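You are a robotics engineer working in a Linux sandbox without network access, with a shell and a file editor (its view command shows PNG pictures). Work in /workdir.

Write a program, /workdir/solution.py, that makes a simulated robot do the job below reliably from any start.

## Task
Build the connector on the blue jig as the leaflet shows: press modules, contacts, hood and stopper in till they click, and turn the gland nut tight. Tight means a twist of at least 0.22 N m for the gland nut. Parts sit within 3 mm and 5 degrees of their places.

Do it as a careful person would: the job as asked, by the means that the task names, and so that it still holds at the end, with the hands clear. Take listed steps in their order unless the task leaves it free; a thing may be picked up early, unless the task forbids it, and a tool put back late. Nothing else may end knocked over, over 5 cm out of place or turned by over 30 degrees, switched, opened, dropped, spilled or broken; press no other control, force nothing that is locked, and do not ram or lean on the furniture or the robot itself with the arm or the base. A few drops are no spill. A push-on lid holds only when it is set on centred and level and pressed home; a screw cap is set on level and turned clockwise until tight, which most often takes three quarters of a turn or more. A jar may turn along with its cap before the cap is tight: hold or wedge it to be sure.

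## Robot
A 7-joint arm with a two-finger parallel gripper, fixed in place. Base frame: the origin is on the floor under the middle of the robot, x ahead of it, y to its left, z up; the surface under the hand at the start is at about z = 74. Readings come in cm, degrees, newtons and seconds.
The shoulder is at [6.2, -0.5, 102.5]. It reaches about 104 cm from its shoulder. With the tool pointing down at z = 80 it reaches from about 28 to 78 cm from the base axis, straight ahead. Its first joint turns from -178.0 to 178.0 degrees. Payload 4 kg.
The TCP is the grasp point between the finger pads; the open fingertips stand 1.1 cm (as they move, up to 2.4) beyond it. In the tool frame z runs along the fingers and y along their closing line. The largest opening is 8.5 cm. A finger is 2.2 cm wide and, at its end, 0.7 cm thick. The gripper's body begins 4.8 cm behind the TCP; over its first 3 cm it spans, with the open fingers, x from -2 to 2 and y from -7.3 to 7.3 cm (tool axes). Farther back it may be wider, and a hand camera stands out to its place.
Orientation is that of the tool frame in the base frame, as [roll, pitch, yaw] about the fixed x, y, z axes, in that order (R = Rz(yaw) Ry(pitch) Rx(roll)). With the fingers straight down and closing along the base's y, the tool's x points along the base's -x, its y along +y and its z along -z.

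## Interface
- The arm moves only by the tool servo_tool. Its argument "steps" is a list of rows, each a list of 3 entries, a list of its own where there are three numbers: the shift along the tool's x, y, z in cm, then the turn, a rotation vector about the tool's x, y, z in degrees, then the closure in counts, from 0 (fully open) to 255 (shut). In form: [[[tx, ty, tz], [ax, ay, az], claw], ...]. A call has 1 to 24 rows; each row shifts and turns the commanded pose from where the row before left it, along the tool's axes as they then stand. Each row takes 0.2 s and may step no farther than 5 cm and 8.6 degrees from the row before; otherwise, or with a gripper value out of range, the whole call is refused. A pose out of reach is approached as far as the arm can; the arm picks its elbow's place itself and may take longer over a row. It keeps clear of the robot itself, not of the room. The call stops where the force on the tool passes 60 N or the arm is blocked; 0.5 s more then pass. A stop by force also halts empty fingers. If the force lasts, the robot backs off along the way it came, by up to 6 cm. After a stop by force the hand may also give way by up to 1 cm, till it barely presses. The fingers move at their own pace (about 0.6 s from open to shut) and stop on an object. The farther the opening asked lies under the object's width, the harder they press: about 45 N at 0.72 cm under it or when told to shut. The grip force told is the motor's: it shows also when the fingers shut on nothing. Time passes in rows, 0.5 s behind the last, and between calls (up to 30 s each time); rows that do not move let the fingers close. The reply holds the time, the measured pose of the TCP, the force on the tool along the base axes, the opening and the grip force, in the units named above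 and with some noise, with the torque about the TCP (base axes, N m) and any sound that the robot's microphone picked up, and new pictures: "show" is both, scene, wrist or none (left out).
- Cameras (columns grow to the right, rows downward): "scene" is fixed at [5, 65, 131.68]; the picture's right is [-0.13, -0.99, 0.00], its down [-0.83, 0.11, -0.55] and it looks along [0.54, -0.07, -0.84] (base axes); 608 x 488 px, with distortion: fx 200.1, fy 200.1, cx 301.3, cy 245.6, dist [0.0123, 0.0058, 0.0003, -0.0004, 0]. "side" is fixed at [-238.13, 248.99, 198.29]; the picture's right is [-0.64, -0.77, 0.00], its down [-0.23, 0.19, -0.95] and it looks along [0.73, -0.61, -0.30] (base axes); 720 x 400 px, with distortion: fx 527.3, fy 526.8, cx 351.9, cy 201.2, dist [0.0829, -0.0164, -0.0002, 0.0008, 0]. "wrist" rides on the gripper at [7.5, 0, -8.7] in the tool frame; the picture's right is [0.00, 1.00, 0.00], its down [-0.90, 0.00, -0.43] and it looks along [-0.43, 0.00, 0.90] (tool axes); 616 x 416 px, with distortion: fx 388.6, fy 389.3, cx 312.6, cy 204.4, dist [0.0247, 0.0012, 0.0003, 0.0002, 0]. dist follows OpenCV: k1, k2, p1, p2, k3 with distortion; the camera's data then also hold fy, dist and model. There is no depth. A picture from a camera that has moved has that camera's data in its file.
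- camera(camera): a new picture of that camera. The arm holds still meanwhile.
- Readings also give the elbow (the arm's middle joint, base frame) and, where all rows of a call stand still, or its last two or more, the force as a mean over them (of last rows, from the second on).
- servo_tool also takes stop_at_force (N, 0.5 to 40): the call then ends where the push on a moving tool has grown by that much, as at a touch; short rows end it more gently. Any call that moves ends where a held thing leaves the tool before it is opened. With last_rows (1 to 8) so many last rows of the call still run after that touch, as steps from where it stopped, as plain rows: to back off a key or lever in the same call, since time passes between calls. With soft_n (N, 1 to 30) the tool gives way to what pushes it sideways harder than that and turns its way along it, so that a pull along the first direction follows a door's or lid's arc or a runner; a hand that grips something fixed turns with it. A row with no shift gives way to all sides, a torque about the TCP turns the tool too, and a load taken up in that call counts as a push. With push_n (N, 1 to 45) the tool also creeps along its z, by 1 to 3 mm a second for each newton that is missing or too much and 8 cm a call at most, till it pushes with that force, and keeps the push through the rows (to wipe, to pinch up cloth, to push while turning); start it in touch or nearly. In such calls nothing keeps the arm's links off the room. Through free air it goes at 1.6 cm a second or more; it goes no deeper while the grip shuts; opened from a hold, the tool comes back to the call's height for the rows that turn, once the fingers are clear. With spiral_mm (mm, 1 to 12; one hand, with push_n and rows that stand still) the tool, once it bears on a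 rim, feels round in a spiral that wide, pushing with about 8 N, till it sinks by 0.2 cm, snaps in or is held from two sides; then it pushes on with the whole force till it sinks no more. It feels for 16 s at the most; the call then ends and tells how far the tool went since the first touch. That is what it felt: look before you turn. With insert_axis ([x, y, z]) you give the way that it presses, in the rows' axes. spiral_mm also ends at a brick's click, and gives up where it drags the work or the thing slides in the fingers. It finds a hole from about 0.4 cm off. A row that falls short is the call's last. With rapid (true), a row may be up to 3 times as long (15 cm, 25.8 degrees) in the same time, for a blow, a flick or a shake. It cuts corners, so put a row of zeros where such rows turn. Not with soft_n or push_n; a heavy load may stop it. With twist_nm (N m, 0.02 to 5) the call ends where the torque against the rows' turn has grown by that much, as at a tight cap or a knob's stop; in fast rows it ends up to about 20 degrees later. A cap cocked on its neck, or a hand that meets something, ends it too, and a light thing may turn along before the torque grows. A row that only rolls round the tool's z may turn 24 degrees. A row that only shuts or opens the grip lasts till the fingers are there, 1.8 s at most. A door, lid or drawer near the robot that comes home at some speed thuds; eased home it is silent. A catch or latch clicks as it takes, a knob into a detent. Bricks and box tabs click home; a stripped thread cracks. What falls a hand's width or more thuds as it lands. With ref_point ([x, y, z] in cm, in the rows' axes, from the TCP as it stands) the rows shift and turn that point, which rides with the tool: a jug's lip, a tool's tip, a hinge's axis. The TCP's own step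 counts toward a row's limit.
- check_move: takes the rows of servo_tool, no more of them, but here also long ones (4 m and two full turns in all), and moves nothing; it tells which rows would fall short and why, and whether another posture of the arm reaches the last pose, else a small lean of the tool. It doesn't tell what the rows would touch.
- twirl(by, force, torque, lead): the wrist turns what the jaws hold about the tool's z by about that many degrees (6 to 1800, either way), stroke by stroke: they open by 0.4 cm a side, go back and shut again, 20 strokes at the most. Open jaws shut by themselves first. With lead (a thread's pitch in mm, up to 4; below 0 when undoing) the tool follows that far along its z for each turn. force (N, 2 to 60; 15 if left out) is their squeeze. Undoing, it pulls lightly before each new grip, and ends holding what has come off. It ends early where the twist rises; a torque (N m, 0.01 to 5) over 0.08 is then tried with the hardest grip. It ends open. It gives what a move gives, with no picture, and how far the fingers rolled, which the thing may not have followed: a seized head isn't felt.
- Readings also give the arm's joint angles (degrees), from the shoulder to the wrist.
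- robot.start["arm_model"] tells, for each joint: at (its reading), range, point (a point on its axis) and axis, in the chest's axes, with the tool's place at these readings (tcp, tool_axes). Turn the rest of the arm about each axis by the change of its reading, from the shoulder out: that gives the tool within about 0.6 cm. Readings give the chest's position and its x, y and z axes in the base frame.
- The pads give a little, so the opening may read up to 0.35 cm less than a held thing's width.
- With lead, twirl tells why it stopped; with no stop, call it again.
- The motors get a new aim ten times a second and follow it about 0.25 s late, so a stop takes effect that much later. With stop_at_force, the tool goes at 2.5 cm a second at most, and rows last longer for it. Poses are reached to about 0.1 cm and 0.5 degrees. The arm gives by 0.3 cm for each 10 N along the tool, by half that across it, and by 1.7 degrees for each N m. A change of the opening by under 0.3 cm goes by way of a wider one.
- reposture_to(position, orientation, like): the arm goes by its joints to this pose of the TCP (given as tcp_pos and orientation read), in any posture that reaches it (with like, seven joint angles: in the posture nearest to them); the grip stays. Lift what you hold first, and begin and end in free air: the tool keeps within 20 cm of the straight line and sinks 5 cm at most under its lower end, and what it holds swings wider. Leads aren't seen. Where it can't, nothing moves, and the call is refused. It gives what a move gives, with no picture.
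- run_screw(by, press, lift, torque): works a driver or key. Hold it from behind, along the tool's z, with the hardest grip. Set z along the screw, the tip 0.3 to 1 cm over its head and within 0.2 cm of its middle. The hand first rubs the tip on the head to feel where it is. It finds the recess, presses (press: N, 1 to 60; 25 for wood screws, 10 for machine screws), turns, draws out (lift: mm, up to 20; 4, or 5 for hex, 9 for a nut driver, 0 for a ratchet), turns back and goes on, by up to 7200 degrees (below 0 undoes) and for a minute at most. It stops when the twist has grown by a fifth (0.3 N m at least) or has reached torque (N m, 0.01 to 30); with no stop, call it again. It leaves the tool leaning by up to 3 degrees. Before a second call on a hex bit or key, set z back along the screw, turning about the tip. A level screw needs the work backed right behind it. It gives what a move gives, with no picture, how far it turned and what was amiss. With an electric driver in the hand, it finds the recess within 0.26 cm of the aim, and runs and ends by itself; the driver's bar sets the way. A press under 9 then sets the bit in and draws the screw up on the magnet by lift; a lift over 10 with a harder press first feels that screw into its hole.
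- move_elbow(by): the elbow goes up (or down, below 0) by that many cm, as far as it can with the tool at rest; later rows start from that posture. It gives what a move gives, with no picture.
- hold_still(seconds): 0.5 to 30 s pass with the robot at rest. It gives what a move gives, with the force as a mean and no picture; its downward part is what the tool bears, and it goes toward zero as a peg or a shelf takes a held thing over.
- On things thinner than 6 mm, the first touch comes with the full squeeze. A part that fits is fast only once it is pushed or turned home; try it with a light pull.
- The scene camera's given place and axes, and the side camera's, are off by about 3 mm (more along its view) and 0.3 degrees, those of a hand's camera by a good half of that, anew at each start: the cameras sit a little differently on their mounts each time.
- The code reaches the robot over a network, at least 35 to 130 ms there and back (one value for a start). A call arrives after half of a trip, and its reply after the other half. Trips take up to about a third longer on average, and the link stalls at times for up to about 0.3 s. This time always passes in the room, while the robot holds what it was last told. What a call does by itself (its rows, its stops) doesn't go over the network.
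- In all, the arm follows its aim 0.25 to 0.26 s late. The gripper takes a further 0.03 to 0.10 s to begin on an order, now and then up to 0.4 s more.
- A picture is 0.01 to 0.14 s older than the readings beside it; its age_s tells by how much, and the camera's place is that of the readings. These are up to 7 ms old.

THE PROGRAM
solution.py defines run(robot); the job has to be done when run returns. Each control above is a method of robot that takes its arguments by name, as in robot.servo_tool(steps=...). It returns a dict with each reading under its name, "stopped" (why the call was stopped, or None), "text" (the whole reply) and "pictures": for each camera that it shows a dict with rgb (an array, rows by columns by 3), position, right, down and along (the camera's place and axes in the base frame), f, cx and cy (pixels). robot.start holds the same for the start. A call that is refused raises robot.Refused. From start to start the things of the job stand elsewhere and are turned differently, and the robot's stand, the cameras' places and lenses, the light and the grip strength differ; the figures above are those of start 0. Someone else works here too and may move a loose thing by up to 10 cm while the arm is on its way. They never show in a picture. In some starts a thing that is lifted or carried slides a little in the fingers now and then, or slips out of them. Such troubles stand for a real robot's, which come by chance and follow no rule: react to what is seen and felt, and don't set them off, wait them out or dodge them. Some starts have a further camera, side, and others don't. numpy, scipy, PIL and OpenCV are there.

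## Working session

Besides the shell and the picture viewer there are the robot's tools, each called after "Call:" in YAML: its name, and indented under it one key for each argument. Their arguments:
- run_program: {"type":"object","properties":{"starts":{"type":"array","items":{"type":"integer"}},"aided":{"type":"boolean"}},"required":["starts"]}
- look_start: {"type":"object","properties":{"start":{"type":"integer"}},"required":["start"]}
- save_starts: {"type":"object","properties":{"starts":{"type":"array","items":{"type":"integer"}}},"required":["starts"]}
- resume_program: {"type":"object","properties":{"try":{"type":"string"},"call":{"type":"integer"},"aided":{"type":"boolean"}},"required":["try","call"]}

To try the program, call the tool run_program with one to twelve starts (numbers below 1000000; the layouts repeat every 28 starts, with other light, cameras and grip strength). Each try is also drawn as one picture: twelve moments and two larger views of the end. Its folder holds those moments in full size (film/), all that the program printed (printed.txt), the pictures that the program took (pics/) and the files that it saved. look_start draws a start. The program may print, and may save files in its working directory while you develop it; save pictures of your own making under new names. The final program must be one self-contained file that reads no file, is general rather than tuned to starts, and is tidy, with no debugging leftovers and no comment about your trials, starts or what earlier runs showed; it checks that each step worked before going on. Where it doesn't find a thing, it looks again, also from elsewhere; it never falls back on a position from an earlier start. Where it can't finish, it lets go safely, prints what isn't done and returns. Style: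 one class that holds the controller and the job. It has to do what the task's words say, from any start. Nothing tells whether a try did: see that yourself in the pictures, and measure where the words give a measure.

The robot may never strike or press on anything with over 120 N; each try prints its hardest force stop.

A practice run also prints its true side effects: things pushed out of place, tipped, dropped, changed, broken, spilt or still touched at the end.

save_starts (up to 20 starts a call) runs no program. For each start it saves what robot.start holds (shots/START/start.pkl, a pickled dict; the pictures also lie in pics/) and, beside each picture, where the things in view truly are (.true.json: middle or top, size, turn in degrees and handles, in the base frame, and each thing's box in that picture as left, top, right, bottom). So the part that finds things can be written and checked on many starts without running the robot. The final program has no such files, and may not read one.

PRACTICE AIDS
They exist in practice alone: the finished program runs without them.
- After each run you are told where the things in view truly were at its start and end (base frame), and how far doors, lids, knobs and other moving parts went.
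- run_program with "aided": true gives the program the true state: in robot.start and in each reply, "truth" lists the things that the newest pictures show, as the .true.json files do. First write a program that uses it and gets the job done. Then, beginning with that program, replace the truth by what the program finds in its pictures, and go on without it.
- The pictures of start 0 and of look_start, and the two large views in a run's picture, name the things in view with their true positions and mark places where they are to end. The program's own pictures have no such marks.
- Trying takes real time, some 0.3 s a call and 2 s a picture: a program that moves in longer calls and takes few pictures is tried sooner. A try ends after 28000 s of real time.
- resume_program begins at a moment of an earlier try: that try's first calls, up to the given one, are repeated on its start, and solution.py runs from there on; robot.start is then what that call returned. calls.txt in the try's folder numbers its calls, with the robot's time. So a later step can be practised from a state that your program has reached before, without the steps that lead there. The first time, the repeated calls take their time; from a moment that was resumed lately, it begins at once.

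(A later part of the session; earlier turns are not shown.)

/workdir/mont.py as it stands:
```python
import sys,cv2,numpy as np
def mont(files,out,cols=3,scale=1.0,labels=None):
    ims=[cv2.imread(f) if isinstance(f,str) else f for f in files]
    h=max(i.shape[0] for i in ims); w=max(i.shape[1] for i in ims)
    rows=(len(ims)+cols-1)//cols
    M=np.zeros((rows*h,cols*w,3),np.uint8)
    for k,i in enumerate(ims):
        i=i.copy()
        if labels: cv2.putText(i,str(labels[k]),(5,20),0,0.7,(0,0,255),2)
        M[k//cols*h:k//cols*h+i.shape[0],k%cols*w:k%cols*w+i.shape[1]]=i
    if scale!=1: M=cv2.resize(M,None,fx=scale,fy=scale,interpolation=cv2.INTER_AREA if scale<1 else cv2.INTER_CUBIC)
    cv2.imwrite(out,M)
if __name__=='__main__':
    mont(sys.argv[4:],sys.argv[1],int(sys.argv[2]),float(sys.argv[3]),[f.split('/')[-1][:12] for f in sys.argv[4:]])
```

```bash
cd /workdir && wc -l src/* && sed -n 1,330p src/p3_job.py
```

```text
  266 src/p0_head.py
  328 src/p1_see.py
  246 src/p2_move.py
  428 src/p3_job.py
 1268 total
    def look_at(self, point, far=24, swing=0, slant=0):
        """A picture of a point: from about that far, swung round the upright and slanted away from the robot."""
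        wishes = product((0, 6, 14), range(-120, 121, 30), range(-20, 41, 10))
        for more, yaw, tilt in sorted(wishes, key=lambda w: w[0] / 6 + abs(w[1] - swing) / 50 + abs(w[2] - slant) / 14):
            eye = shift(*point) @ turn(z=self.azimuth(point)) @ turn(y=-tilt) @ shift(z=far + more)
            pose = eye @ turn(z=yaw) @ turn(y=-20) @ DOWN @ shift(*-self.mount[:3, 3])
            sight = np.linspace(point, eye[:3, 3], 20)[3:]
            if (self.solve(pose) is not None and self.clearance([pose], 8.5, load=self.held) > 3
                    and self.gap(self.bodies(set(self.things) - {"leaflet"}), sight).min() > 1):
                self.travel(pose)
                return self.snap()
        raise Trouble("no place to look from")

    def middle(self, name):
        thing = self.things[name]
        return carry(thing.pose, np.array([0, 0, thing.kind.spots[0, 2]]))

    def looks(self, name):
        """Near pictures of a thing where it is taken to be; of a big one from two sides."""
        wishes = [(27, -50, 20), (27, 50, -10)] if is_big(self.things[name].kind) else [(22, 0, 0)]
        return [self.look_at(self.middle(name), *wish) for wish in wishes]

    def locate(self, name):
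        """Finds a thing afresh: where it last was, else round there, else all over the table."""
        if not self.held:
            self.open_to(8.5, move=False)
        for stage in range(3):
            if stage == 0 and name in self.things:
                point, views = self.middle(name), self.looks(name)
                found = self.find(views, name, point, 14)
                if found and np.linalg.norm(self.middle(name) - point) < 3:
                    return views
            elif stage == 1 and name in self.things:
                found = self.find([self.look_at(point, 38, swing, 15) for swing in (60, -60)], name, point, 16)
            else:
                found = stage == 2 and self.find(self.sweep(), name)
            if found:
                views = self.looks(name)
                if self.find(views, name, self.middle(name), 4):
                    return views
        self.things.pop(name, None)
        raise Trouble(f"the {name} is not to be found")

    def take_stock(self):
        """Finds the things on the table and sets the camera's place on the hand right."""
        views = self.sweep()
        for name in ("leaflet", "jig"):
            if not self.find(views, name) and not self.find(self.sweep(), name):
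                raise Trouble(f"the {name} is not to be found")
        self.find_parts(views)
        self.calibrate()
        for name in set(self.things) - {"jig"}:
            thing = self.things[name]
            thing.pose = self.refine(self.showing(views, thing.kind, thing.pose), name, thing.pose, self.bodies([name]))[0]
        return self.read_leaflet(views)

    def find_parts(self, views):
        """Seeks the parts, and the wooden stands where the parts that belong on them are."""
        for stand, names in (("rest", ("hood", "housing", "gasket")), ("block", COLOURS)):
            places = [self.middle(name) for name in names if self.find(views, name)]
            if places:
                self.find(views, stand, np.median(places, axis=0), 14)
        for name in ("nut", "grommet", "stopper"):
            self.find(views, name)

    def calibrate(self):
        """Fits the jig and the camera's place on the hand together, in pictures from all round."""
        for _ in range(3):
            wishes = (27, -90, 0), (21, 0, 30), (20, 0, -20), (27, 90, 0)
            views = [self.look_at(self.middle("jig"), *wish) for wish in wishes]
            jig, mount = self.things["jig"], self.mount
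            result = self.fit(views, [(jig.kind, jig.pose)], (1, 1, 0.04, 0, 0, 5), self.bodies(["jig"]),
                              (18, 12, 8, 5, 3, 2, 2), mount_spread=(0.3, 0.3, 0.4, 0.3, 0.3, 0.3))
            if result.match > 0.7:
                jig.pose = result.motion @ jig.pose
                self.table_z = self.table[2, 3] = jig.pose[2, 3]
                return
            self.mount = mount
            self.locate("jig")
        raise Trouble("the jig cannot be measured")

    def read_leaflet(self, views):
        """The order of the modules in the leaflet's fourth picture, from the jig's -x end."""
        sheet = self.things["leaflet"].pose
        patch = grid((-0.2, 0, 0.2), (-0.25, 0, 0.25), 0)
        spots = np.c_[MODULE_SPOTS, np.zeros(4)][:, None] + patch
        for attempt in range(3):
            best = 0, None
            for view, offset in product(views, grid(np.arange(-0.4, 0.5, 0.2), np.arange(-0.8, 0.9, 0.2), 0)):
                pixels = self.project(view, carry(sheet, spots + offset))
                share = {colour: self.lookup(self.shade(view, ALIKE.get(colour, (colour,))[0]), pixels).mean(1)
                         for colour in COLOURS}
                for order in permutations(COLOURS):
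                    best = max(best, (np.prod([share[colour][k] for k, colour in enumerate(order)]), order), key=lambda b: b[0])
            if best[0] > 0.3:
                return best[1]
            views = [self.look_at(carry(sheet, spots[1, 4]), 28, 30 * attempt, 40)]
        raise Trouble("the leaflet cannot be read")

    def find_contacts(self):
        """Notes down the contacts that stand in the block's holes."""
        views = self.locate("block")
        for name in [name for name in self.things if sort_of(name) == "contact"]:
            del self.things[name]
        kind, line = KINDS["contact"], (np.arange(4) - 1.5) * CONTACT_PITCH
        for k, hole in enumerate(grid(line, line, kind.levels[0])):
            pose, others = self.things["block"].pose @ shift(*hole), self.bodies()
            result = self.fit(views, [(kind, pose)], (0.3, 0.3, 0, 0, 0, 0), others)
            if result.match > 0.5 and result.share > 0.45:
                self.things[f"contact {k}"] = SimpleNamespace(kind=kind, pose=result.motion @ pose)

    # ---------------------------------------------------------------- handling parts

    def plan(self, name, seat):
        """Chooses how to hold a part, so that it can be both taken where it is and set on its seat."""
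        fitting, part = FITTINGS[sort_of(name)], self.things[name].pose
        away = self.azimuth(part[:3, 3]) - heading(part[:3, 0])
        wishes = [(rank * 2 + abs(lean) / 8 + abs(wrap(yaw - away)) / 200, hold, lean, yaw)
                  for rank, hold in enumerate(fitting.holds) for lean in LEANS for yaw in hold.yaws
                  if abs(lean) <= hold.lean]
        best = None
        for cost, hold, lean, yaw in sorted(wishes, key=lambda wish: wish[0]):
            if best and cost >= best.cost - 0.3:
                break
            hand = (shift(z=hold.low + 1.1 * abs(np.sin(np.radians(lean)))) @ turn(z=yaw) @ turn(y=-lean) @ DOWN
                    @ shift(z=-fingertip(hold.width)))
            poses = [shift(z=z) @ part @ hand for z in (0, 1, 2, 3.5)]
            if any(self.solve(pose) is None for pose in poses[::3]):
                continue
            room = self.clearance(poses, hold.width + 1.4, [name])
            if room < 0.15:
                continue
            option = SimpleNamespace(name=name, kind=self.things[name].kind, hold=hold, yaw=yaw, hand=hand,
                                     grip=inverse(hand))
            setting = self.plan_setting(option, seat)
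            if setting:
                beside = self.clearance(poses, hold.width + 1.4, [name, "block", "rest"])
                option.cost = cost + 2 * max(0, 1 - beside) + setting.cost
                best = option if not best or option.cost < best.cost else best
        if not best:
            raise Trouble(f"no way to hold the {name}")
        return best

    def plan_setting(self, load, seat):
        """The best turn for a held part on its seat, and how far short of the seat the fingers have to stop."""
        fitting = FITTINGS[sort_of(load.name)]
        options = []
        for yaw in np.subtract(fitting.yaws, 0 if load.kind.period else load.yaw):
            pose = self.things["jig"].pose @ shift(*seat) @ turn(z=yaw) @ load.hand
            roll = wrap(heading(pose[:3, 1]) + 90 - self.azimuth(pose[:3, 3]))
            backdrop = carry(inverse(self.table), pose[:3, 3] - 1.1 * (seat[2] + 7) * pose[:3, 0])
            dark = load.kind.colour == "black" and np.any(np.abs(backdrop[:2]) > self.table_size / 2)
            options.append((abs(roll) / 200 + 0.5 * dark, yaw, pose))
        best, others = None, set(self.things) - {"jig"}
        for cost, yaw, pose in sorted(options, key=lambda option: option[0]):
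            above = shift(z=fitting.mouth + 3) @ pose
            if (best and cost >= best.cost) or self.solve(pose) is None or self.solve(above) is None:
                continue
            room = self.clearance([pose, above], load.hold.width + 1, [load.name, "jig"])
            short = next((z for z in np.arange(-0.7, fitting.stands + 0.01, 0.1)
                          if self.clearance([shift(z=z) @ pose], load.hold.width + 0.7, others) > 0.04), None)
            if room > 0.5 and short is not None:
                cost += max(0, short - 1.2) + max(0, 2.5 - room)
                if not best or cost < best.cost:
                    best = SimpleNamespace(cost=cost, yaw=yaw, short=short)
        return best

    def track(self, name, views, spread=0.4):
        """Fits a thing to new pictures where it is taken to be. Returns whether it is there."""
        thing, others = self.things[name], self.bodies([name])
        leans = 1.5 * (thing.pose[2, 2] < 0.9995)
        result = self.fit(views, [(thing.kind, thing.pose)],
                          (spread, spread, 0.1 * leans, leans, leans, 3 if thing.kind.period else 0), others,
                          (14, 9, 5, 3, 2))
        pose = result.motion @ thing.pose
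        if result.match < 0.5 or self.colour_share(views, thing.kind, pose, others) < 0.5:
            return False
        thing.pose = pose
        return True

    def pick(self, name, seat):
        """Takes a part up."""
        if name not in self.things or name in ("housing", "hood"):
            self.locate(name)
        for _ in range(3):
            load = self.plan(name, seat)
            depth = top(load.kind) - load.hold.low
            self.open_to(min(load.hold.width + 1.4, 8.5), move=False)
            self.travel(self.raised(self.things[name].pose @ load.hand, 0, 0, depth + 2.5 + 2 * is_big(load.kind)))
            if self.track(name, [self.snap()]):
                break
            self.locate(name)
        else:
            raise Trouble(f"the {name} cannot be measured")
        goal = self.things[name].pose @ load.hand
        self.sink(goal, (depth + 0.6,), slack=0.2)
        if self.lower(goal[2, 3] + 0.1, 6, 0.35):
            raise Trouble(f"the fingers touched something beside the {name}")
        self.sink(goal, (), slack=0.12)
        miss = inverse(self.tool) @ goal
        self.open_to(0)
        if abs(self.reading["grip_width"] - load.hold.width) > 0.4:
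            raise Trouble(f"the fingers did not shut on the {name}")
        load.grip = load.taken = shift(miss[0, 3], 0, miss[2, 3]) @ turn(y=turn_of(miss)[1]) @ inverse(load.hand)
        load.origin = self.things.pop(name).pose
        self.held = load
        self.lift(3.2)

    def holds(self):
        return self.reading["grip_width"] > 0.7 * self.held.hold.width - 0.2 and "left the tool" not in str(self.reading["stopped"])

    def check_hold(self):
        """Takes a picture and measures how the part lies in the fingers, where it may have slid down and swung."""
        load = self.held
        if not self.holds():
            raise Trouble(f"the {load.name} has left the fingers")
        view = self.snap()
        frame, best = self.tool @ shift(z=1), (0.5, self.tool @ load.taken)
        for drop, swing in [(0, 0), *product((0.4, 0.8, 1.2, 1.6), (0, -6, 6))]:
            pose = shift(z=-drop) @ frame @ turn(y=swing) @ inverse(frame) @ self.tool @ load.taken
            result = self.fit([view], [(load.kind, pose)], (0.05, 0.05, 0.3, 0, 3 if drop else 1, 0), [],
                              in_hand=True, frame=frame)
            best = max(best, (result.match - 0.1 * bool(drop), result.motion @ pose), key=lambda pair: pair[0])
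            if best[0] > 0.8:
                break
        load.grip = inverse(self.tool) @ best[1]
        self.last = best[0], drop, (inverse(load.grip) @ load.taken)[:3, 3].round(2)
        return view

    def measure_assembly(self, view, hover):
        """Measures the assembly past the part in the hand, from where that hides it least."""
        jig = self.things["jig"]

        def shown(pose):
            trial = SimpleNamespace(**{**vars(view), "tool": pose})
            points, _, outward, _ = self.contour(trial, jig.kind, jig.pose)
            return self.in_sight(trial, points + 0.06 * outward, self.bodies(), view.free).sum()

        if not is_big(self.held.kind) and self.track("jig", [view], 0.3):
            return True
        poses = [shift(*hover[:3, 1] * side + (0, 0, up)) @ hover
                 for side, up in ((8, 1), (-8, 1), (11, 6), (-11, 6), (7, 12), (-7, 12))]
        poses = [pose for pose in poses if self.solve(pose) is not None
                 and self.clearance([pose], self.reading["grip_width"], load=self.held) > 1.5]
        for pose in sorted(poses, key=lambda pose: apart(pose, hover) - shown(pose) / 3)[:2]:
            self.travel(pose)
            if self.track("jig", [self.snap()], 0.3):
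                return True
        return False

    def bring(self, seat):
        """Carries the held part over its seat and measures both. Returns the plan for setting it."""
        load, fitting = self.held, FITTINGS[sort_of(self.held.name)]
        for _ in range(3):
            setting = self.plan_setting(load, seat)
            if not setting:
                raise Trouble(f"no way to set the {load.name}")
            height = max(fitting.mouth, top(self.kinds["jig"]) - seat[2]) + 2.5
            hover = shift(z=height) @ self.seated(seat, setting.yaw)
            self.travel(hover)
            if self.measure_assembly(self.check_hold(), hover):
                if apart(self.tool, hover) > 2:
                    self.travel(hover)
                    self.check_hold()
                return setting
            self.locate("jig")
        raise Trouble("the assembly cannot be measured")

    def seated(self, seat, yaw):
        """The tool's pose when the held part is on its seat."""
        return self.things["jig"].pose @ shift(*seat) @ turn(z=yaw) @ inverse(self.held.grip)

    def let_go(self):
        load = self.held
        self.open_to(load.hold.width + 0.7)
        self.things[load.name] = SimpleNamespace(kind=load.kind, pose=self.tool @ load.grip)
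        self.held = None

    def insert(self, seat):
        """Sets the held part in, as far as the fingers can follow it, and lets go of it."""
        load, fitting = self.held, FITTINGS[sort_of(self.held.name)]
        setting = self.bring(seat)
        goal = self.seated(seat, setting.yaw)
        unslid = (self.things["jig"].pose @ shift(*seat) @ load.hand)[2, 3]
        force = 16 if fitting.clicks else 8
        self.sink(goal, (fitting.mouth + 1.1, fitting.mouth + 0.45), load.grip[:3, 3])
        self.clicked = False
        touched = self.lower(unslid + setting.short + 0.15, force, 0.22)
        if touched and not self.clicked and self.tool[2, 3] - goal[2, 3] > fitting.stands + 0.15:
            self.send([self.tool] * 8, push_n=force, insert_axis=(-self.tool[2, :3]).tolist(), spiral_mm=4)
            if not self.clicked and self.tool[2, 3] - goal[2, 3] > fitting.stands + 0.5:
                raise Trouble(f"the {load.name} does not go in")
        self.let_go()

    def hand_over(self, point, opening, roll=0):
        """The upright tool's pose with its fingertips at a point; roll is counted from the arm's own direction."""
        return shift(*point) @ turn(z=self.azimuth(point) + roll) @ DOWN @ shift(z=-fingertip(opening))

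    def press(self, name, seat, force):
        """Presses a part down with the shut fingers. Returns how far it is still over its seat."""
        part = self.things[name]
        crown = carry(self.things["jig"].pose, np.add(seat, (0, 0, top(part.kind))))
        goal = self.hand_over(crown, 0, heading(self.tool[:3, 1]) + 90 - self.azimuth(crown))
        start = max(part.pose[2, 3] + top(part.kind) - crown[2], 0) + 0.9
        self.lift(goal[2, 3] + start + 0.3 - self.tool[2, 3])
        self.open_to(0)
        self.sink(goal, (start,), slack=0.15)
        self.lower(goal[2, 3] - 1.2, force, 0.2)
        left = self.tool[2, 3] - goal[2, 3]
        part.pose = self.things["jig"].pose @ shift(*seat) @ shift(z=left)
        self.lift(2)
        return left

    def lies_on(self, name, seat):
        """Looks from above whether a big part lies on its seat."""
        self.lift(4)
        self.open_to(8.5, move=False)
        self.lift(3)
        views = [self.snap()]
        self.track("jig", views, 0.3)
        result = self.fit(views, [(self.things[name].kind, self.things["jig"].pose @ shift(*seat))],
                          (0.1, 0.1, 0.3, 1, 1, 0.5), self.bodies([name]), (4, 3, 2))
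        return result.match > 0.7 and np.all(np.abs(result.change) < (0.25, 0.25, 0.55, 2.5, 2.2, 2))

    def tighten(self, seat):
        """Turns the nut clockwise, stroke by stroke, till it has twice stood up to the twist asked for."""
        hold = FITTINGS["nut"].holds[0]
        point = carry(self.things["jig"].pose, np.add(seat, (0, 0, hold.low)))
        for first, count in ((96, 24), (130, 12), (-34, 12)):
            stroke = [self.hand_over(point, hold.width, first - 8 * k) for k in range(count + 1)]
```

```bash
cd /workdir && sed -n 325,430p src/p3_job.py; echo ------; sed -n 42,92p src/p1_see.py
```

```text
    def tighten(self, seat):
        """Turns the nut clockwise, stroke by stroke, till it has twice stood up to the twist asked for."""
        hold = FITTINGS["nut"].holds[0]
        point = carry(self.things["jig"].pose, np.add(seat, (0, 0, hold.low)))
        for first, count in ((96, 24), (130, 12), (-34, 12)):
            stroke = [self.hand_over(point, hold.width, first - 8 * k) for k in range(count + 1)]
            if self.clearance(stroke, hold.width + 1.2, ["jig", "nut"]) > 1:
                break
        else:
            raise Trouble("no room to turn the nut")
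        if self.tool[2, 2] > -0.995:
            self.lift(3.5)
            self.travel(shift(z=3.5) @ stroke[0])
        turned = 0
        for _ in range(300 // count):
            self.open_to(hold.width + 1.2, move=False)
            self.roll_to(stroke[0])
            self.open_to(0)
            if abs(self.reading["grip_width"] - hold.width) > 0.4:
                raise Trouble("the fingers did not shut on the nut")
            resists = self.send(stroke[1:], push_n=8, twist_nm=0.4 * NUT_TWIST)
            turned += (heading(stroke[0][:3, 1]) - heading(self.tool[:3, 1]) + 20) % 360 - 20
            self.open_to(hold.width + 1.2)
            if resists and self.twist(stroke[0], hold) and self.twist(stroke[0], hold):
                self.lift(3.5)
                return turned
        raise Trouble("the nut does not get tight")

    def roll_to(self, pose):
        """Rolls the open hand about its own axis, the way that keeps the wrist in its range, and comes to a pose."""
        rolls = [wrap(heading(tool[:3, 1]) + 90 - self.azimuth(pose[:3, 3])) for tool in (self.tool, pose)]
        turns = np.linspace(rolls[0] - rolls[1], 0, int(abs(rolls[0] - rolls[1]) / 22) + 2)
        self.line(pose @ turn(z=-turns[0]))
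        if self.send([self.tool @ turn(z=turns[0] - angle) for angle in turns[1:]]):
            raise Trouble("stopped while turning back: " + self.reading["stopped"])
        self.sink(pose, (), slack=0.1)

    def twist(self, pose, hold):
        """Takes a fresh grip on the nut and turns it slowly. Returns whether the twist rose to what is asked."""
        self.roll_to(pose)
        self.open_to(0)
        stopped = self.send([self.tool @ turn(z=2 * k) for k in range(1, 25)], push_n=8, twist_nm=NUT_TWIST)
        self.open_to(hold.width + 1.2)
        return bool(stopped) and "torque" in stopped

    def make_fast(self, name, seat):
        """Brings a part that stands in its place home, and checks that it is."""
        if name == "nut":
            self.tighten(seat)
            seat = np.subtract(seat, (0, 0, NUT_TRAVEL))
            home = abs(self.press(name, seat, 6)) < 0.4
        elif name == "grommet":
            home = abs(self.press(name, seat, 10)) < 0.25
        elif not FITTINGS[sort_of(name)].clicks:
            home = self.lies_on(name, seat)
        elif self.clicked:
            self.lift(top(self.things[name].kind) + 0.5)
            home = True
        else:
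            home = any(abs(self.press(name, seat, force)) < 0.4 and self.clicked for force in (22, 35))
        if not home:
            raise Trouble(f"the {name} is not home")
        self.kinds["jig"] = self.things["jig"].kind = joined(self.kinds["jig"], self.things.pop(name).kind, seat)

    # ---------------------------------------------------------------- the job

    def steps(self, order):
        """The leaflet's steps as parts and their seats in the jig's frame."""
        cells = [(k - 1.5) * CELL_PITCH for k in range(4)]
        return [("housing", (0, 0, JIG_TOP)), ("gasket", (0, 0, 3.8)),
                *((colour, (x, 0, 2.0)) for colour, x in zip(order, cells)),
                *(("contact", (x, y, 4.4)) for x in cells for y in (-HOLE_Y, HOLE_Y)),
                ("hood", (0, 0, 4.5)), ("grommet", (0, 0, 10.95)), ("nut", (0, 0, 12.1)), ("stopper", (0, 0, 12.55))]

    def next_contact(self):
        if not any(sort_of(name) == "contact" for name in self.things):
            self.find_contacts()
        names = [name for name in self.things if sort_of(name) == "contact"]
        if not names:
            raise Trouble("no contact is to be found")
        return min(names, key=lambda name: apart(self.things[name].pose, self.things["jig"].pose))

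    def do_step(self, sort, seat):
        """Takes a part, sets it on its seat and makes it fast; tries anew where that goes wrong."""
        for _ in range(4):
            try:
                name = self.held.name if self.held else self.next_contact() if sort == "contact" else sort
                if not self.held:
                    self.pick(name, seat)
                self.insert(seat)
                self.make_fast(name, seat)
                return
            except Trouble as trouble:
                print(f"Trying again: {trouble}")
                self.back_off()
        raise Trouble(f"the {sort} could not be fitted")

    def back_off(self):
        """Draws the hand up after a mishap, with the part if it still has it."""
        if self.held and not self.holds():
            self.let_go()
        elif not self.held and self.claw == 255 and self.reading["grip_width"] > 0.3:
            self.open_to(min(self.reading["grip_width"] + 1, 8.5))
        self.line(shift(z=np.clip(14 - self.height(self.tool), 0, 5)) @ self.tool, 1.0)
------
        u = x * scale + 2 * p1 * x * y + p2 * (r2 + 2 * x * x)
        v = y * scale + p1 * (r2 + 2 * y * y) + 2 * p2 * x * y
        return np.stack([picture["f"] * u + picture["cx"], picture.get("fy", picture["f"]) * v + picture["cy"]], -1)

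    def free_mask(self, view, bodies):
        """The pixels that these bodies, given as (pose, prisms), leave free."""
        mask = np.ones(view.picture["rgb"].shape[:2], np.uint8)
        for pose, prisms in bodies:
            for prism in prisms:
                rim = border(prism, 0.3)[0] if prism.a == prism.r else corners(prism) * (1, 1, 0)
                pixels = self.project(view, carry(pose, np.r_[rim + (0, 0, prism.z0), rim + (0, 0, prism.z1)]))
                cv2.fillConvexPoly(mask, cv2.convexHull(np.round(pixels).astype(np.int32)), 0)
        return cv2.erode(mask, np.ones((5, 5)), borderValue=0) > 0

    def shade(self, view, colour, level=None):
        """The pixels of a colour."""
        if colour not in view.shades:
            smooth = cv2.GaussianBlur(view.image, (0, 0), 0.6)
            hue, saturation, value = cv2.split(cv2.cvtColor((smooth * self.balance).astype(np.float32),
                                                            cv2.COLOR_RGB2HSV))
            channels = (np.where(hue > 320, hue - 360, hue), saturation, value / (level or view.level))
            ranges = SHADES[colour][:2] if level else SHADES[colour]
            inside = [(channel >= low) & (channel <= high) for channel, (low, high) in zip(channels, ranges)]
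            view.shades[colour] = np.all(inside, axis=0) & view.past_fingers
        return view.shades[colour]

    @staticmethod
    def lookup(image, pixels):
        """The nearest pixels' values; zero outside the picture's margin for masks."""
        columns = np.clip(np.rint(pixels[..., 0]).astype(int), 0, image.shape[1] - 1)
        rows = np.clip(np.rint(pixels[..., 1]).astype(int), 0, image.shape[0] - 1)
        return image[rows, columns]

    # ---------------------------------------------------------------- fitting

    def bodies(self, without=()):
        return [(thing.pose, thing.kind.solids) for name, thing in self.things.items() if name not in without]

    @staticmethod
    def gap(bodies, points, reach=6.0):
        """The distance of each point from the nearest body, up to reach."""
        least = np.full(points.shape[:-1], reach)
        flat = points.reshape(-1, 3)
        for pose, prisms in bodies:
            local = carry(inverse(pose), flat)
            low, high = local.min(0) - reach, local.max(0) + reach
            for p in prisms:
                if (p.x + p.a > low[0] and p.x - p.a < high[0] and p.y + p.b > low[1] and p.y - p.b < high[1]
                        and p.z1 > low[2] and p.z0 < high[2]):
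                    least = np.minimum(least, distance(p, local).reshape(least.shape))
        return least
```

```bash
cd /workdir && cat dev.py dev_a.py show.py ed.py build.sh; nproc; ls runs | tail -15
```

```text
import pickle,time,os,traceback
np.set_printoptions(legacy="1.25",suppress=True)
TN={'connector jig':'jig','connector housing':'housing','housing gasket':'gasket','rubber grommet':'grommet','orange module':'orange','white module':'white','blue module':'blue','green module':'green','connector hood':'hood','gland nut':'nut','gland stopper':'stopper','connector leaflet':'leaflet','connector parts block':'block','connector shell rest':'rest','power contact':'contact'}
class Wrap:
    def __init__(s,robot,d): s.r=robot; s.n=0; s.start=robot.start; s.Refused=robot.Refused; s.d=d; s.truth=[]
    def __getattr__(s,k):
        f=getattr(s.r,k)
        def g(**a):
            s.n+=1; r=f(**a)
            if 'truth' in r and r['truth']: s.truth=r['truth']
            if k!='camera':
                o={x:(np.round(y,2).tolist() if x=='insert_axis' else y) for x,y in a.items() if x not in('steps','like','position','orientation')}
                s.d.note(f"  #{s.n} {k[:5]} {len(a.get('steps',[]))} {o or ''} p{r['tcp_pos']} f{r['force']} tq{r['wrist_torque'][2]} w{r['grip_width']} j3 {r['joint angles'][2]} j7 {r['joint angles'][6]} {(r['stopped'] or '').replace('the force on the tool changed by as much as was asked','TOUCH').split('; the commanded')[0]} {r.get('heard') or ''} {r.get('the tool went since the first touch','')}")
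            return r
        return g
class Dev(ConnectorBuilder):
    def __init__(s,robot,ck=None):
        s.log=[]; s.out=open('trace.txt','w'); s.tag=''; w=Wrap(robot,s)
        if ck:
            s.__dict__.update(ck['state']); s.robot=w; w.n=ck['n']; s.take(robot.start)
        else: super().__init__(w)
    def note(s,t): s.out.write(t+'\n'); s.out.flush()
    def state(s): return {k:v for k,v in s.__dict__.items() if k not in('robot','log','out','reading')}
    def check(s,label):
        s.note(f'== CK {label} call {s.robot.n} t={s.reading["time"]} cpu={time.process_time():.0f}')
    def view_of(s,picture):
        import sys
        f=sys._getframe(2); tag=s.tag+' '+f.f_code.co_name+'<'+f.f_back.f_code.co_name
        s.log.append(dict(pic=picture,tool=s.tool,reading={k:v for k,v in s.reading.items() if k not in('pictures','truth')},tag=tag,state=pickle.dumps(plain(s.state())),truth=s.robot.truth))
        s.note(f' pic {len(s.log)-1} {tag}')
        return super().view_of(picture)
    def err(s,name,pose,kind):
        c=carry(pose,np.array([0,0,top(KINDS[sort_of(name)])/2])); T=[t for t in s.robot.truth if TN.get(t['name'])==sort_of(name)]
        if not T or name=='leaflet': return str(c.round(2))
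        t=min(T,key=lambda t:np.linalg.norm(c-t['centre'])); return f"{c.round(2)} err {(c-t['centre']).round(2)} yaw {wrap(heading(pose[:3,0])-t['yaw'],kind.period or 1e-9):.1f} tilt {np.degrees(np.arccos(min(1,pose[2,2]))):.1f}/{t['tilt']}"
    def fit(s,*a,**k):
        r=super().fit(*a,**k); s.last=f'm{r.match:.2f} s{r.share:.2f} {r.change.round(2)}'; return r
    def find(s,views,name,*a,**k):
        r=super().find(views,name,*a,**k); t=s.things.get(name)
        s.note(f" find {name} {r} "+(f"{t.score:.2f} {s.err(name,t.pose,t.kind)}" if r else '')); return r
    def track(s,name,*a,**k):
        r=super().track(name,*a,**k); t=s.things[name]; s.note(f" track {name} {r} {s.last} {s.err(name,t.pose,t.kind)}"); return r
    def check_hold(s,*a,**k):
        v=super().check_hold(*a,**k); h=s.held; s.note(f" hold {s.last[0]:.2f} {s.last[1:]} {s.err(h.name,s.tool@h.grip,h.kind)}"); return v
    def plan(s,*a,**k):
        p=super().plan(*a,**k); s.note(f" plan {p.name} {p.hold[:2]} yaw {p.yaw} lean {np.degrees(np.arcsin(p.hand[2,0])):.0f} cost {p.cost:.2f}"); return p
    def calibrate(s):
        super().calibrate(); s.note(f" calib {s.last} mount {s.mount[:3,3].round(2)} {turn_of(inverse(CAMERA)@s.mount).round(2)} z {s.table_z:.2f} {s.err('jig',s.things['jig'].pose,KINDS['jig'])}")
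    def insert(s,*a,**k):
        n=s.held.name; super().insert(*a,**k); s.note(f" inserted left {s.things[n].pose[2,3]-s.table_z-a[0][2]:.2f} clicked {s.clicked}")
    def lies_on(s,name,seat):
        r=super().lies_on(name,seat); t=s.things[name]; s.note(f" lies_on {r} {s.last} {s.err(name,t.pose,t.kind)}"); return r
    def tighten(s,seat):
        r=super().tighten(seat); s.note(f" tightened {r:.0f}"); return r
    def back_off(s):
        import sys; t=str(sys.exc_info()[1]); s.note(f" TROUBLE {t}")
        s.nt=getattr(s,'nt',0)+1
        if 'not home' in t or 'to be found' in t or 'no way' in t: raise RuntimeError(t)
        super().back_off()
    def back_off0(s): super().back_off()
    def press(s,*a,**k):
        r=super().press(*a,**k); s.note(f' pressed left {r:.2f} clicked {s.clicked}'); return r
    def save(s): pickle.dump(dict(log=s.log,truth=[],start={k:v for k,v in s.robot.start.items() if k!='pictures'}),open('log.pkl','wb'))
def plain(x):
    if isinstance(x,tuple) and hasattr(x,'_fields'): return {'__nt':type(x).__name__,'v':[plain(y) for y in x]}
    if isinstance(x,SimpleNamespace): return {'__ns':plain(vars(x))}
    if isinstance(x,dict): return {k:plain(v) for k,v in x.items()}
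    if isinstance(x,(list,tuple)): return type(x)(plain(y) for y in x)
    return x
def unplain(x):
    if isinstance(x,dict):
        if '__nt' in x: return globals()[x['__nt']](*[unplain(y) for y in x['v']])
        if '__ns' in x: return SimpleNamespace(**unplain(x['__ns']))
        return {k:unplain(v) for k,v in x.items()}
    if isinstance(x,(list,tuple)): return type(x)(unplain(y) for y in x)
    return x
def resume(robot):
    f='/workdir/resume.txt'
    if 'arm_model' in robot.start and robot.start['time']<0.01 or not os.path.exists(f): return Dev(robot)
    return Dev(robot,unplain(pickle.load(open('/workdir/'+open(f).read().strip(),'rb'))))
def run(robot):
    d=Dev(robot)
    try:
        d.to_do=d.steps(d.take_stock()); skip=0
        while d.to_do:
            d.check(len(d.to_do)); d.tag=d.to_do[0][0]
            try: d.do_step(*d.to_do[0])
            except (Trouble,RuntimeError) as e:
                print('SKIP',d.tag,e); d.back_off0(); skip+=1
                if d.held or skip>2 or d.tag in ('housing','orange','hood'): break
                if d.tag in COLOURS: d.to_do=[s for s in d.to_do if s[0]!='contact' or s[1][0]!=d.to_do[0][1][0]]
            d.to_do.pop(0)
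        d.check(0); d.looks('jig'); print('end',len(d.to_do))
    except Exception:
        traceback.print_exc(limit=-1)
    finally: d.save()
import sys,glob,pickle,cv2,os,types
import numpy as np
exec(open('/workdir/lib.py').read()); exec(open('/workdir/dev.py').read())
from mont import mont
def load(d):
    d=d if '/' in d else sorted(glob.glob('runs/'+d+'*'))[-1]
    return pickle.load(open(d+'/log.pkl','rb'))['log']
def at(L,i,after=False):
    """builder in the state of picture i (after: things as at the next picture)"""
    b=ConnectorBuilder.__new__(ConnectorBuilder); b.__dict__.update(unplain(pickle.loads(L[i]['state']))); b.reading=L[i]['reading']; b.tool=L[i]['tool']
    return b,b.view_of(L[i]['pic'])
def draw(b,view,S=1,things=None):
    im=cv2.resize(view.picture['rgb'][...,::-1],None,fx=S,fy=S,interpolation=cv2.INTER_CUBIC)
    T=[(t.kind,t.pose,view.free) for t in b.things.values()] if things is None else things
    if b.held and things is None: T.append((b.held.kind,view.tool@b.held.grip,view.past_fingers))
    for k,p,m in T:
        P=b.contour(view,k,p); ok=b.in_sight(view,P[0]+.06*P[2],[(q,x.solids) for x,q,_ in T],m)
        for q in b.project(view,P[0][ok]): cv2.circle(im,(int(round((q[0]+.5)*S-.5)),int(round((q[1]+.5)*S-.5))),1,(255,0,255),-1)
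    return im
if __name__=='__main__':
    L=load(sys.argv[1]); f=sys.argv[2:]; raw='raw' in f
    sel=[i for i,l in enumerate(L) if any((x.isdigit() and int(x)==i) or (not x.isdigit() and x in l['tag']) for x in f)]
    n=len(sel); cols=1 if n==1 else 2 if n<=4 else 3; S=2.4 if n==1 else 1.5 if n<=4 else 1
    mont([draw(*at(L,i),S,[] if raw else None) for i in sel],'tmp/a.png',cols,1,[f"{i} {L[i]['tag']}" for i in sel])
def sub(f,a,b,n=1):
    s=open(f).read(); assert a in s,(f,a); open(f,'w').write(s.replace(a,b) if n==0 else s.replace(a,b,n))
def swap(f,a,b,new):
    s=open(f).read(); i=s.index(a); j=s.index(b,i+1) if b else len(s); open(f,'w').write(s[:i]+new+s[j:])
H,S,M,J=['src/'+x for x in ('p0_head.py','p1_see.py','p2_move.py','p3_job.py')]
#!/bin/bash
# build.sh [dev tail file]
cd /workdir; cat src/p0_head.py src/p1_see.py src/p2_move.py $(ls src/p3_job.py 2>/dev/null) > lib.py; cat lib.py $1 > solution.py
2
027_start6
027_start7
027_start8
028_start14
028_start16
028_start17
028_start19
028_start2
028_start20
028_start21
028_start23
028_start24
028_start27
028_start3
028_start8
```

View /workdir/start0/pics/000_scene.png

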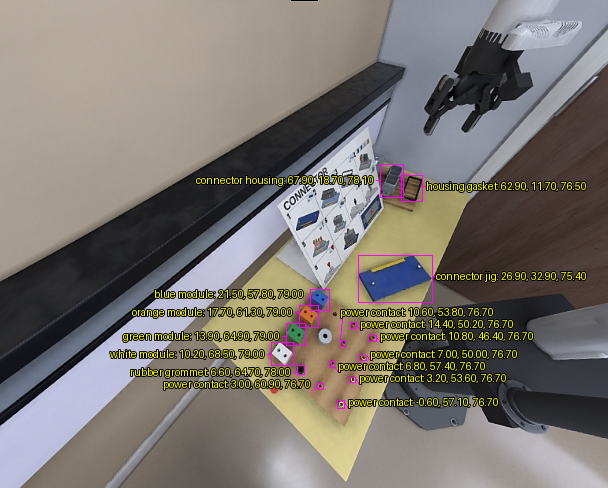

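```bash
cd /workdir && for d in runs/02[3-8]*; do n=$(grep -c ' plan ' $d/trace.txt); echo "$d picks $n $(grep -E 'TROUBLE' $d/trace.txt | cut -c9-60 | uniq | tr '\n' '|' | cut -c1-230)"; done; ls runs/028_start21; tail -5 runs/028_start21/printed.txt
```

```text
runs/023_start0 picks 16 
runs/024_start0 picks 0 
runs/025_start0 picks 6 
runs/025_start9 picks 6 
runs/026_start0 picks 19  the nut is not home|
runs/026_start1 picks 4  the housing is not home| the fingers did not shut on the housing| the housing is not home|
runs/026_start4 picks 4  the housing is not home| the fingers touched something beside the housing| stopped on the way up: stopped in row 3: the held t| the housing is not home|
runs/026_start7 picks 4  the housing is not home| the fingers did not shut on the housing|
runs/027_start1 picks 18 
runs/027_start10 picks 3  the orange is not home|
runs/027_start11 picks 3  the orange is not home|
runs/027_start12 picks 19 
runs/027_start3 picks 4  stopped on the way: stopped in row 19: the held thi| the orange is not home|
runs/027_start4 picks 18  the stopper is not to be found|
runs/027_start5 picks 3  the orange is not home|
runs/027_start6 picks 3  the orange is not home|
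runs/027_start7 picks 17  no way to hold the stopper|
runs/027_start8 picks 2  stopped on the way up: stopped in row 3: the held t| stopped on the way: stopped in row 6: the held thin| the housing is not to be found|
runs/028_start14 picks 18  the gasket is not home|
runs/028_start16 picks 18  the gasket is not home|
runs/028_start17 picks 19  stopped on the way: stopped in row 3: the held thin|
runs/028_start19 picks 18 
runs/028_start2 picks 4  the fingers touched something beside the housing|
runs/028_start20 picks 17  no contact is to be found|
runs/028_start21 picks 33  stopped on the way: stopped in row 19: the held thi| the contact 3 cannot be measured| the contact 3 is not to be found|
runs/028_start23 picks 13  the gasket is not home| no way to hold the blue| the fingers did not shut on the hood| no clear way|
runs/028_start24 picks 19 
runs/028_start27 picks 18 
runs/028_start3 picks 20  the gasket is not home| stopped on the way: stopped in row 1: the held thin|
runs/028_start8 picks 18  the gasket is not home|
calls.txt
film
film.png
log.pkl
pics
printed.txt
solution.py
trace.txt
Trying again: the contact 3 cannot be measured
Trying again: the contact 3 cannot be measured
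Trying again: the contact 3 is not to be found
SKIP contact the contact 3 is not to be found
end 0
```

```bash
cd /workdir && grep -n -B3 -A3 'left the tool' runs/02[3-8]*/trace.txt | cut -c1-250 | head -70
```

```text
runs/026_start4/trace.txt-102-  #69 servo 5  p[44.93, 17.46, 81.75] f[0.0, -0.1, 0.0] tq-0.04 w5.81 j3 19.1 j7 -21.0   
runs/026_start4/trace.txt-103-  #70 servo 5 {'stop_at_force': 6} p[44.85, 17.58, 80.36] f[0.0, 0.7, 2.9] tq0.0 w5.85 j3 18.7 j7 -21.2   
runs/026_start4/trace.txt-104-  #71 servo 1  p[44.92, 17.88, 80.66] f[-1.3, 2.8, 8.0] tq-0.09 w4.37 j3 18.5 j7 -21.1   
runs/026_start4/trace.txt:105:  #72 servo 3  p[44.85, 17.85, 81.53] f[0.0, 0.7, -0.1] tq-0.03 w0.0 j3 18.6 j7 -20.8 stopped in row 3: the held thing left the tool  
runs/026_start4/trace.txt:106: TROUBLE stopped on the way up: stopped in row 3: the held thing left the tool; the commanded pose is now the measured one
runs/026_start4/trace.txt-107-  #73 servo 1  p[44.87, 17.82, 81.45] f[0.7, -0.3, -0.2] tq-0.01 w4.96 j3 18.7 j7 -20.7   
runs/026_start4/trace.txt-108-  #74 servo 6  p[44.75, 17.8, 86.58] f[0.0, 0.6, -0.5] tq-0.02 w4.96 j3 19.2 j7 -20.2   
runs/026_start4/trace.txt-109-  #75 servo 12  p[36.8, 17.78, 94.74] f[0.5, -0.4, -0.1] tq0.01 w4.96 j3 29.7 j7 -135.8   
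--
runs/027_start3/trace.txt-49-  #30 servo 5 {'stop_at_force': 6} p[60.63, 18.94, 79.42] f[0.7, 0.1, -0.4] tq0.03 w5.74 j3 1.8 j7 -7.5   
runs/027_start3/trace.txt-50-  #31 servo 1  p[60.61, 18.96, 79.45] f[0.7, -0.3, 0.6] tq0.03 w4.45 j3 1.7 j7 -7.5   
runs/027_start3/trace.txt-51-  #32 servo 3  p[60.54, 18.93, 82.61] f[0.2, -0.7, -3.4] tq0.02 w4.45 j3 1.5 j7 -6.9   
runs/027_start3/trace.txt:52:  #33 servo 20  p[44.77, 32.46, 89.36] f[-0.4, 0.1, -4.2] tq-0.02 w0.0 j3 -18.9 j7 32.2 stopped in row 19: the held thing left the tool thud 
runs/027_start3/trace.txt:53: TROUBLE stopped on the way: stopped in row 19: the held thing left the tool; the commanded pose is now the measured one
runs/027_start3/trace.txt-54-  #34 servo 1  p[44.81, 32.56, 89.62] f[0.4, -0.4, -0.3] tq-0.03 w5.1 j3 -19.0 j7 32.2   
runs/027_start3/trace.txt-55-  #35 servo 1  p[44.82, 32.52, 90.07] f[1.2, -0.5, 0.1] tq0.01 w5.1 j3 -19.1 j7 32.3   
runs/027_start3/trace.txt-56-  #36 servo 18  p[37.07, 30.32, 103.09] f[-0.6, -1.0, 0.2] tq0.03 w5.1 j3 7.6 j7 -110.9   
--
runs/027_start8/trace.txt-58-  #38 servo 5  p[66.56, 7.67, 82.78] f[-0.5, -0.1, -0.5] tq0.02 w5.71 j3 7.2 j7 -41.9   
runs/027_start8/trace.txt-59-  #39 servo 6 {'stop_at_force': 6} p[66.48, 7.7, 80.99] f[-0.1, 0.2, 0.9] tq0.0 w5.71 j3 7.1 j7 -41.8   
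runs/027_start8/trace.txt-60-  #40 servo 1  p[66.44, 7.66, 80.96] f[-0.6, 0.5, -1.0] tq-0.03 w4.44 j3 6.8 j7 -41.4   
runs/027_start8/trace.txt:61:  #41 servo 3  p[66.56, 7.66, 84.24] f[0.3, 0.2, 0.0] tq-0.01 w0.0 j3 7.1 j7 -41.6 stopped in row 3: the held thing left the tool  
runs/027_start8/trace.txt:62: TROUBLE stopped on the way up: stopped in row 3: the held thing left the tool; the commanded pose is now the measured one
runs/027_start8/trace.txt-63-  #42 servo 1  p[66.56, 7.65, 84.24] f[-0.7, 0.2, -0.2] tq0.03 w4.96 j3 7.1 j7 -41.6   
runs/027_start8/trace.txt-64-  #43 servo 6  p[66.52, 7.71, 89.32] f[1.4, 0.0, -0.4] tq0.0 w4.96 j3 7.4 j7 -42.0   
runs/027_start8/trace.txt-65-  #44 servo 10  p[58.86, 10.06, 97.34] f[-1.2, -0.1, 0.4] tq0.01 w4.96 j3 35.1 j7 -92.4   
--
runs/027_start8/trace.txt-86-  #61 servo 20  p[45.54, 24.72, 83.87] f[-0.7, 0.4, -3.0] tq0.01 w4.43 j3 -8.7 j7 -4.4   
runs/027_start8/trace.txt-87- pic 19 housing check_hold<check_hold
runs/027_start8/trace.txt-88- hold 0.94 (0, array([ 0.03, -0.02,  0.  ])) [45.59 24.74 81.01] err [0.09 0.04 0.01] yaw -0.4 tilt 0.4/0
runs/027_start8/trace.txt:89:  #63 servo 6  p[39.39, 33.72, 90.09] f[-0.2, 0.2, 0.3] tq-0.01 w0.01 j3 -9.4 j7 -17.3 stopped in row 6: the held thing left the tool  
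runs/027_start8/trace.txt:90: TROUBLE stopped on the way: stopped in row 6: the held thing left the tool; the commanded pose is now the measured one
runs/027_start8/trace.txt-91-  #64 servo 1  p[39.39, 33.72, 90.09] f[0.1, 0.4, 0.1] tq-0.04 w5.06 j3 -9.4 j7 -17.3   
runs/027_start8/trace.txt-92-  #65 servo 1  p[39.39, 33.72, 90.09] f[0.3, 0.0, 0.5] tq-0.01 w5.06 j3 -9.4 j7 -17.3   
runs/027_start8/trace.txt-93-  #66 servo 12  p[31.8, 30.93, 103.43] f[0.2, 0.8, -0.3] tq-0.02 w5.08 j3 2.4 j7 -114.2   
--
runs/028_start17/trace.txt-50-  #31 servo 1  p[65.45, 10.31, 78.82] f[-0.7, 0.0, -0.2] tq-0.02 w6.8 j3 13.1 j7 -43.4   
runs/028_start17/trace.txt-51-  #32 servo 1  p[65.43, 10.31, 78.82] f[-1.7, -0.4, 1.9] tq0.0 w5.39 j3 13.1 j7 -43.5   
runs/028_start17/trace.txt-52-  #33 servo 3  p[65.38, 10.05, 82.36] f[-0.7, -0.8, 4.7] tq0.01 w0.0 j3 13.5 j7 -43.7   
runs/028_start17/trace.txt:53:  #34 servo 24  p[64.54, 10.07, 82.78] f[0.3, 0.2, 2.3] tq-0.02 w0.0 j3 13.4 j7 -43.6 stopped in row 3: the held thing left the tool  
runs/028_start17/trace.txt:54: TROUBLE stopped on the way: stopped in row 3: the held thing left the tool; the commanded pose is now the measured one
runs/028_start17/trace.txt-55-  #35 servo 1  p[64.42, 10.04, 82.54] f[0.4, 0.3, 0.5] tq-0.04 w6.09 j3 13.4 j7 -43.6   
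runs/028_start17/trace.txt-56-  #36 servo 6  p[64.46, 9.99, 87.48] f[-0.2, -1.0, -0.1] tq0.02 w6.09 j3 13.9 j7 -44.2   
runs/028_start17/trace.txt-57-  #37 servo 9  p[56.6, 12.2, 98.11] f[0.6, 0.4, -0.5] tq0.03 w8.53 j3 42.2 j7 -89.3   
--
runs/028_start21/trace.txt-350-  #248 servo 1  p[42.9, 46.56, 79.36] f[-0.1, -0.2, 0.3] tq-0.03 w2.37 j3 -7.0 j7 -5.2   
runs/028_start21/trace.txt-351-  #249 servo 1  p[42.89, 46.57, 79.38] f[-0.2, 0.3, 0.6] tq-0.02 w1.01 j3 -7.0 j7 -5.2   
runs/028_start21/trace.txt-352-  #250 servo 3  p[42.86, 46.71, 82.66] f[0.5, 1.0, 0.6] tq-0.01 w1.01 j3 -7.2 j7 -5.1   
runs/028_start21/trace.txt:353:  #251 servo 19  p[38.1, 9.46, 90.33] f[-0.9, -0.5, 0.7] tq0.01 w0.0 j3 -18.5 j7 65.2 stopped in row 19: the held thing left the tool thud 
runs/028_start21/trace.txt:354: TROUBLE stopped on the way: stopped in row 19: the held thing left the tool; the commanded pose is now the measured one
runs/028_start21/trace.txt-355-  #252 servo 1  p[38.11, 9.46, 90.33] f[-0.7, -0.6, 0.3] tq0.0 w1.71 j3 -18.5 j7 65.2   
runs/028_start21/trace.txt-356-  #253 servo 1  p[38.1, 9.46, 90.42] f[-1.0, -0.2, -0.6] tq0.02 w1.71 j3 -18.5 j7 65.2   
runs/028_start21/trace.txt-357- plan contact 3 (1.0, 2.45) yaw 330 lean 0 cost 0.37
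--
runs/028_start3/trace.txt-129-  #85 servo 7 {'stop_at_force': 6} p[26.22, 71.97, 82.13] f[-0.4, -0.4, 0.4] tq0.01 w4.25 j3 -4.9 j7 -39.4   
runs/028_start3/trace.txt-130-  #86 servo 1  p[26.22, 71.94, 82.18] f[-0.2, 0.0, 0.2] tq-0.01 w2.86 j3 -5.1 j7 -39.3   
runs/028_start3/trace.txt-131-  #87 servo 3  p[26.25, 71.93, 85.29] f[0.0, -0.3, -1.0] tq0.0 w0.0 j3 -5.4 j7 -38.5   
runs/028_start3/trace.txt:132:  #88 servo 23  p[26.23, 71.84, 85.25] f[0.1, 0.5, -0.5] tq0.0 w0.0 j3 -5.3 j7 -38.5 stopped in row 1: the held thing left the tool  
runs/028_start3/trace.txt:133: TROUBLE stopped on the way: stopped in row 1: the held thing left the tool; the commanded pose is now the measured one
runs/028_start3/trace.txt-134-  #89 servo 1  p[26.24, 71.89, 85.33] f[-0.8, 0.2, -0.5] tq0.01 w3.47 j3 -5.3 j7 -38.5   
runs/028_start3/trace.txt-135-  #90 servo 6  p[26.22, 71.93, 90.29] f[-0.6, -0.2, -0.6] tq0.01 w3.47 j3 -5.6 j7 -37.0   
runs/028_start3/trace.txt-136- plan white (2.84, 2.8) yaw 90 lean 16 cost 6.32
```

```bash
cd /workdir && grep -E ' pic |find|TROUBLE' runs/027_start8/trace.txt | tail -22; python show.py runs/027_start8 20 21 22 23 raw; cp tmp/a.png tmp/c.png; grep -E ' pic |find|TROUBLE|track' runs/028_start21/trace.txt | sed -n '/TROUBLE stopped/,$p' | head -16
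```

```text
 find housing False 
 pic 22 housing look_at<locate
 pic 23 housing look_at<locate
 find housing False 
 pic 24 housing overlook<sweep
 pic 25 housing overlook<sweep
 pic 26 housing overlook<sweep
 pic 27 housing overlook<sweep
 pic 28 housing overlook<sweep
 find housing False 
 TROUBLE the housing is not to be found
 pic 29 housing overlook<sweep
 pic 30 housing overlook<sweep
 pic 31 housing overlook<sweep
 pic 32 housing overlook<sweep
 pic 33 housing overlook<sweep
 find housing False 
 TROUBLE the housing is not to be found
 pic 34 after overlook<sweep
 pic 35 after overlook<sweep
 pic 36 after overlook<sweep
 pic 37 after overlook<sweep
 TROUBLE stopped on the way: stopped in row 19: the held thing left the tool; the commanded pose is now the measured one
 pic 44 contact pick<do_step
 track contact 3 False m0.16 s0.84 [-0.43 -0.17  0.    0.    0.    0.  ] [38.11  9.47 87.67] err [-2.99 -0.13  7.07] yaw -0.0 tilt 0.2/0
 pic 45 contact look_at<looks
 find contact 3 False 
 pic 46 contact look_at<locate
 pic 47 contact look_at<locate
 find contact 3 False 
 pic 48 contact overlook<sweep
 pic 49 contact overlook<sweep
 pic 50 contact overlook<sweep
 pic 51 contact overlook<sweep
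 pic 52 contact overlook<sweep
 find contact 3 True 0.41 [43.16 41.33 76.7 ]
 pic 53 contact look_at<looks
 find contact 3 True 0.50 [43.44 41.52 76.7 ] err [-4.66 -5.68 -0.  ] yaw 0.0 tilt 0.0/0
```

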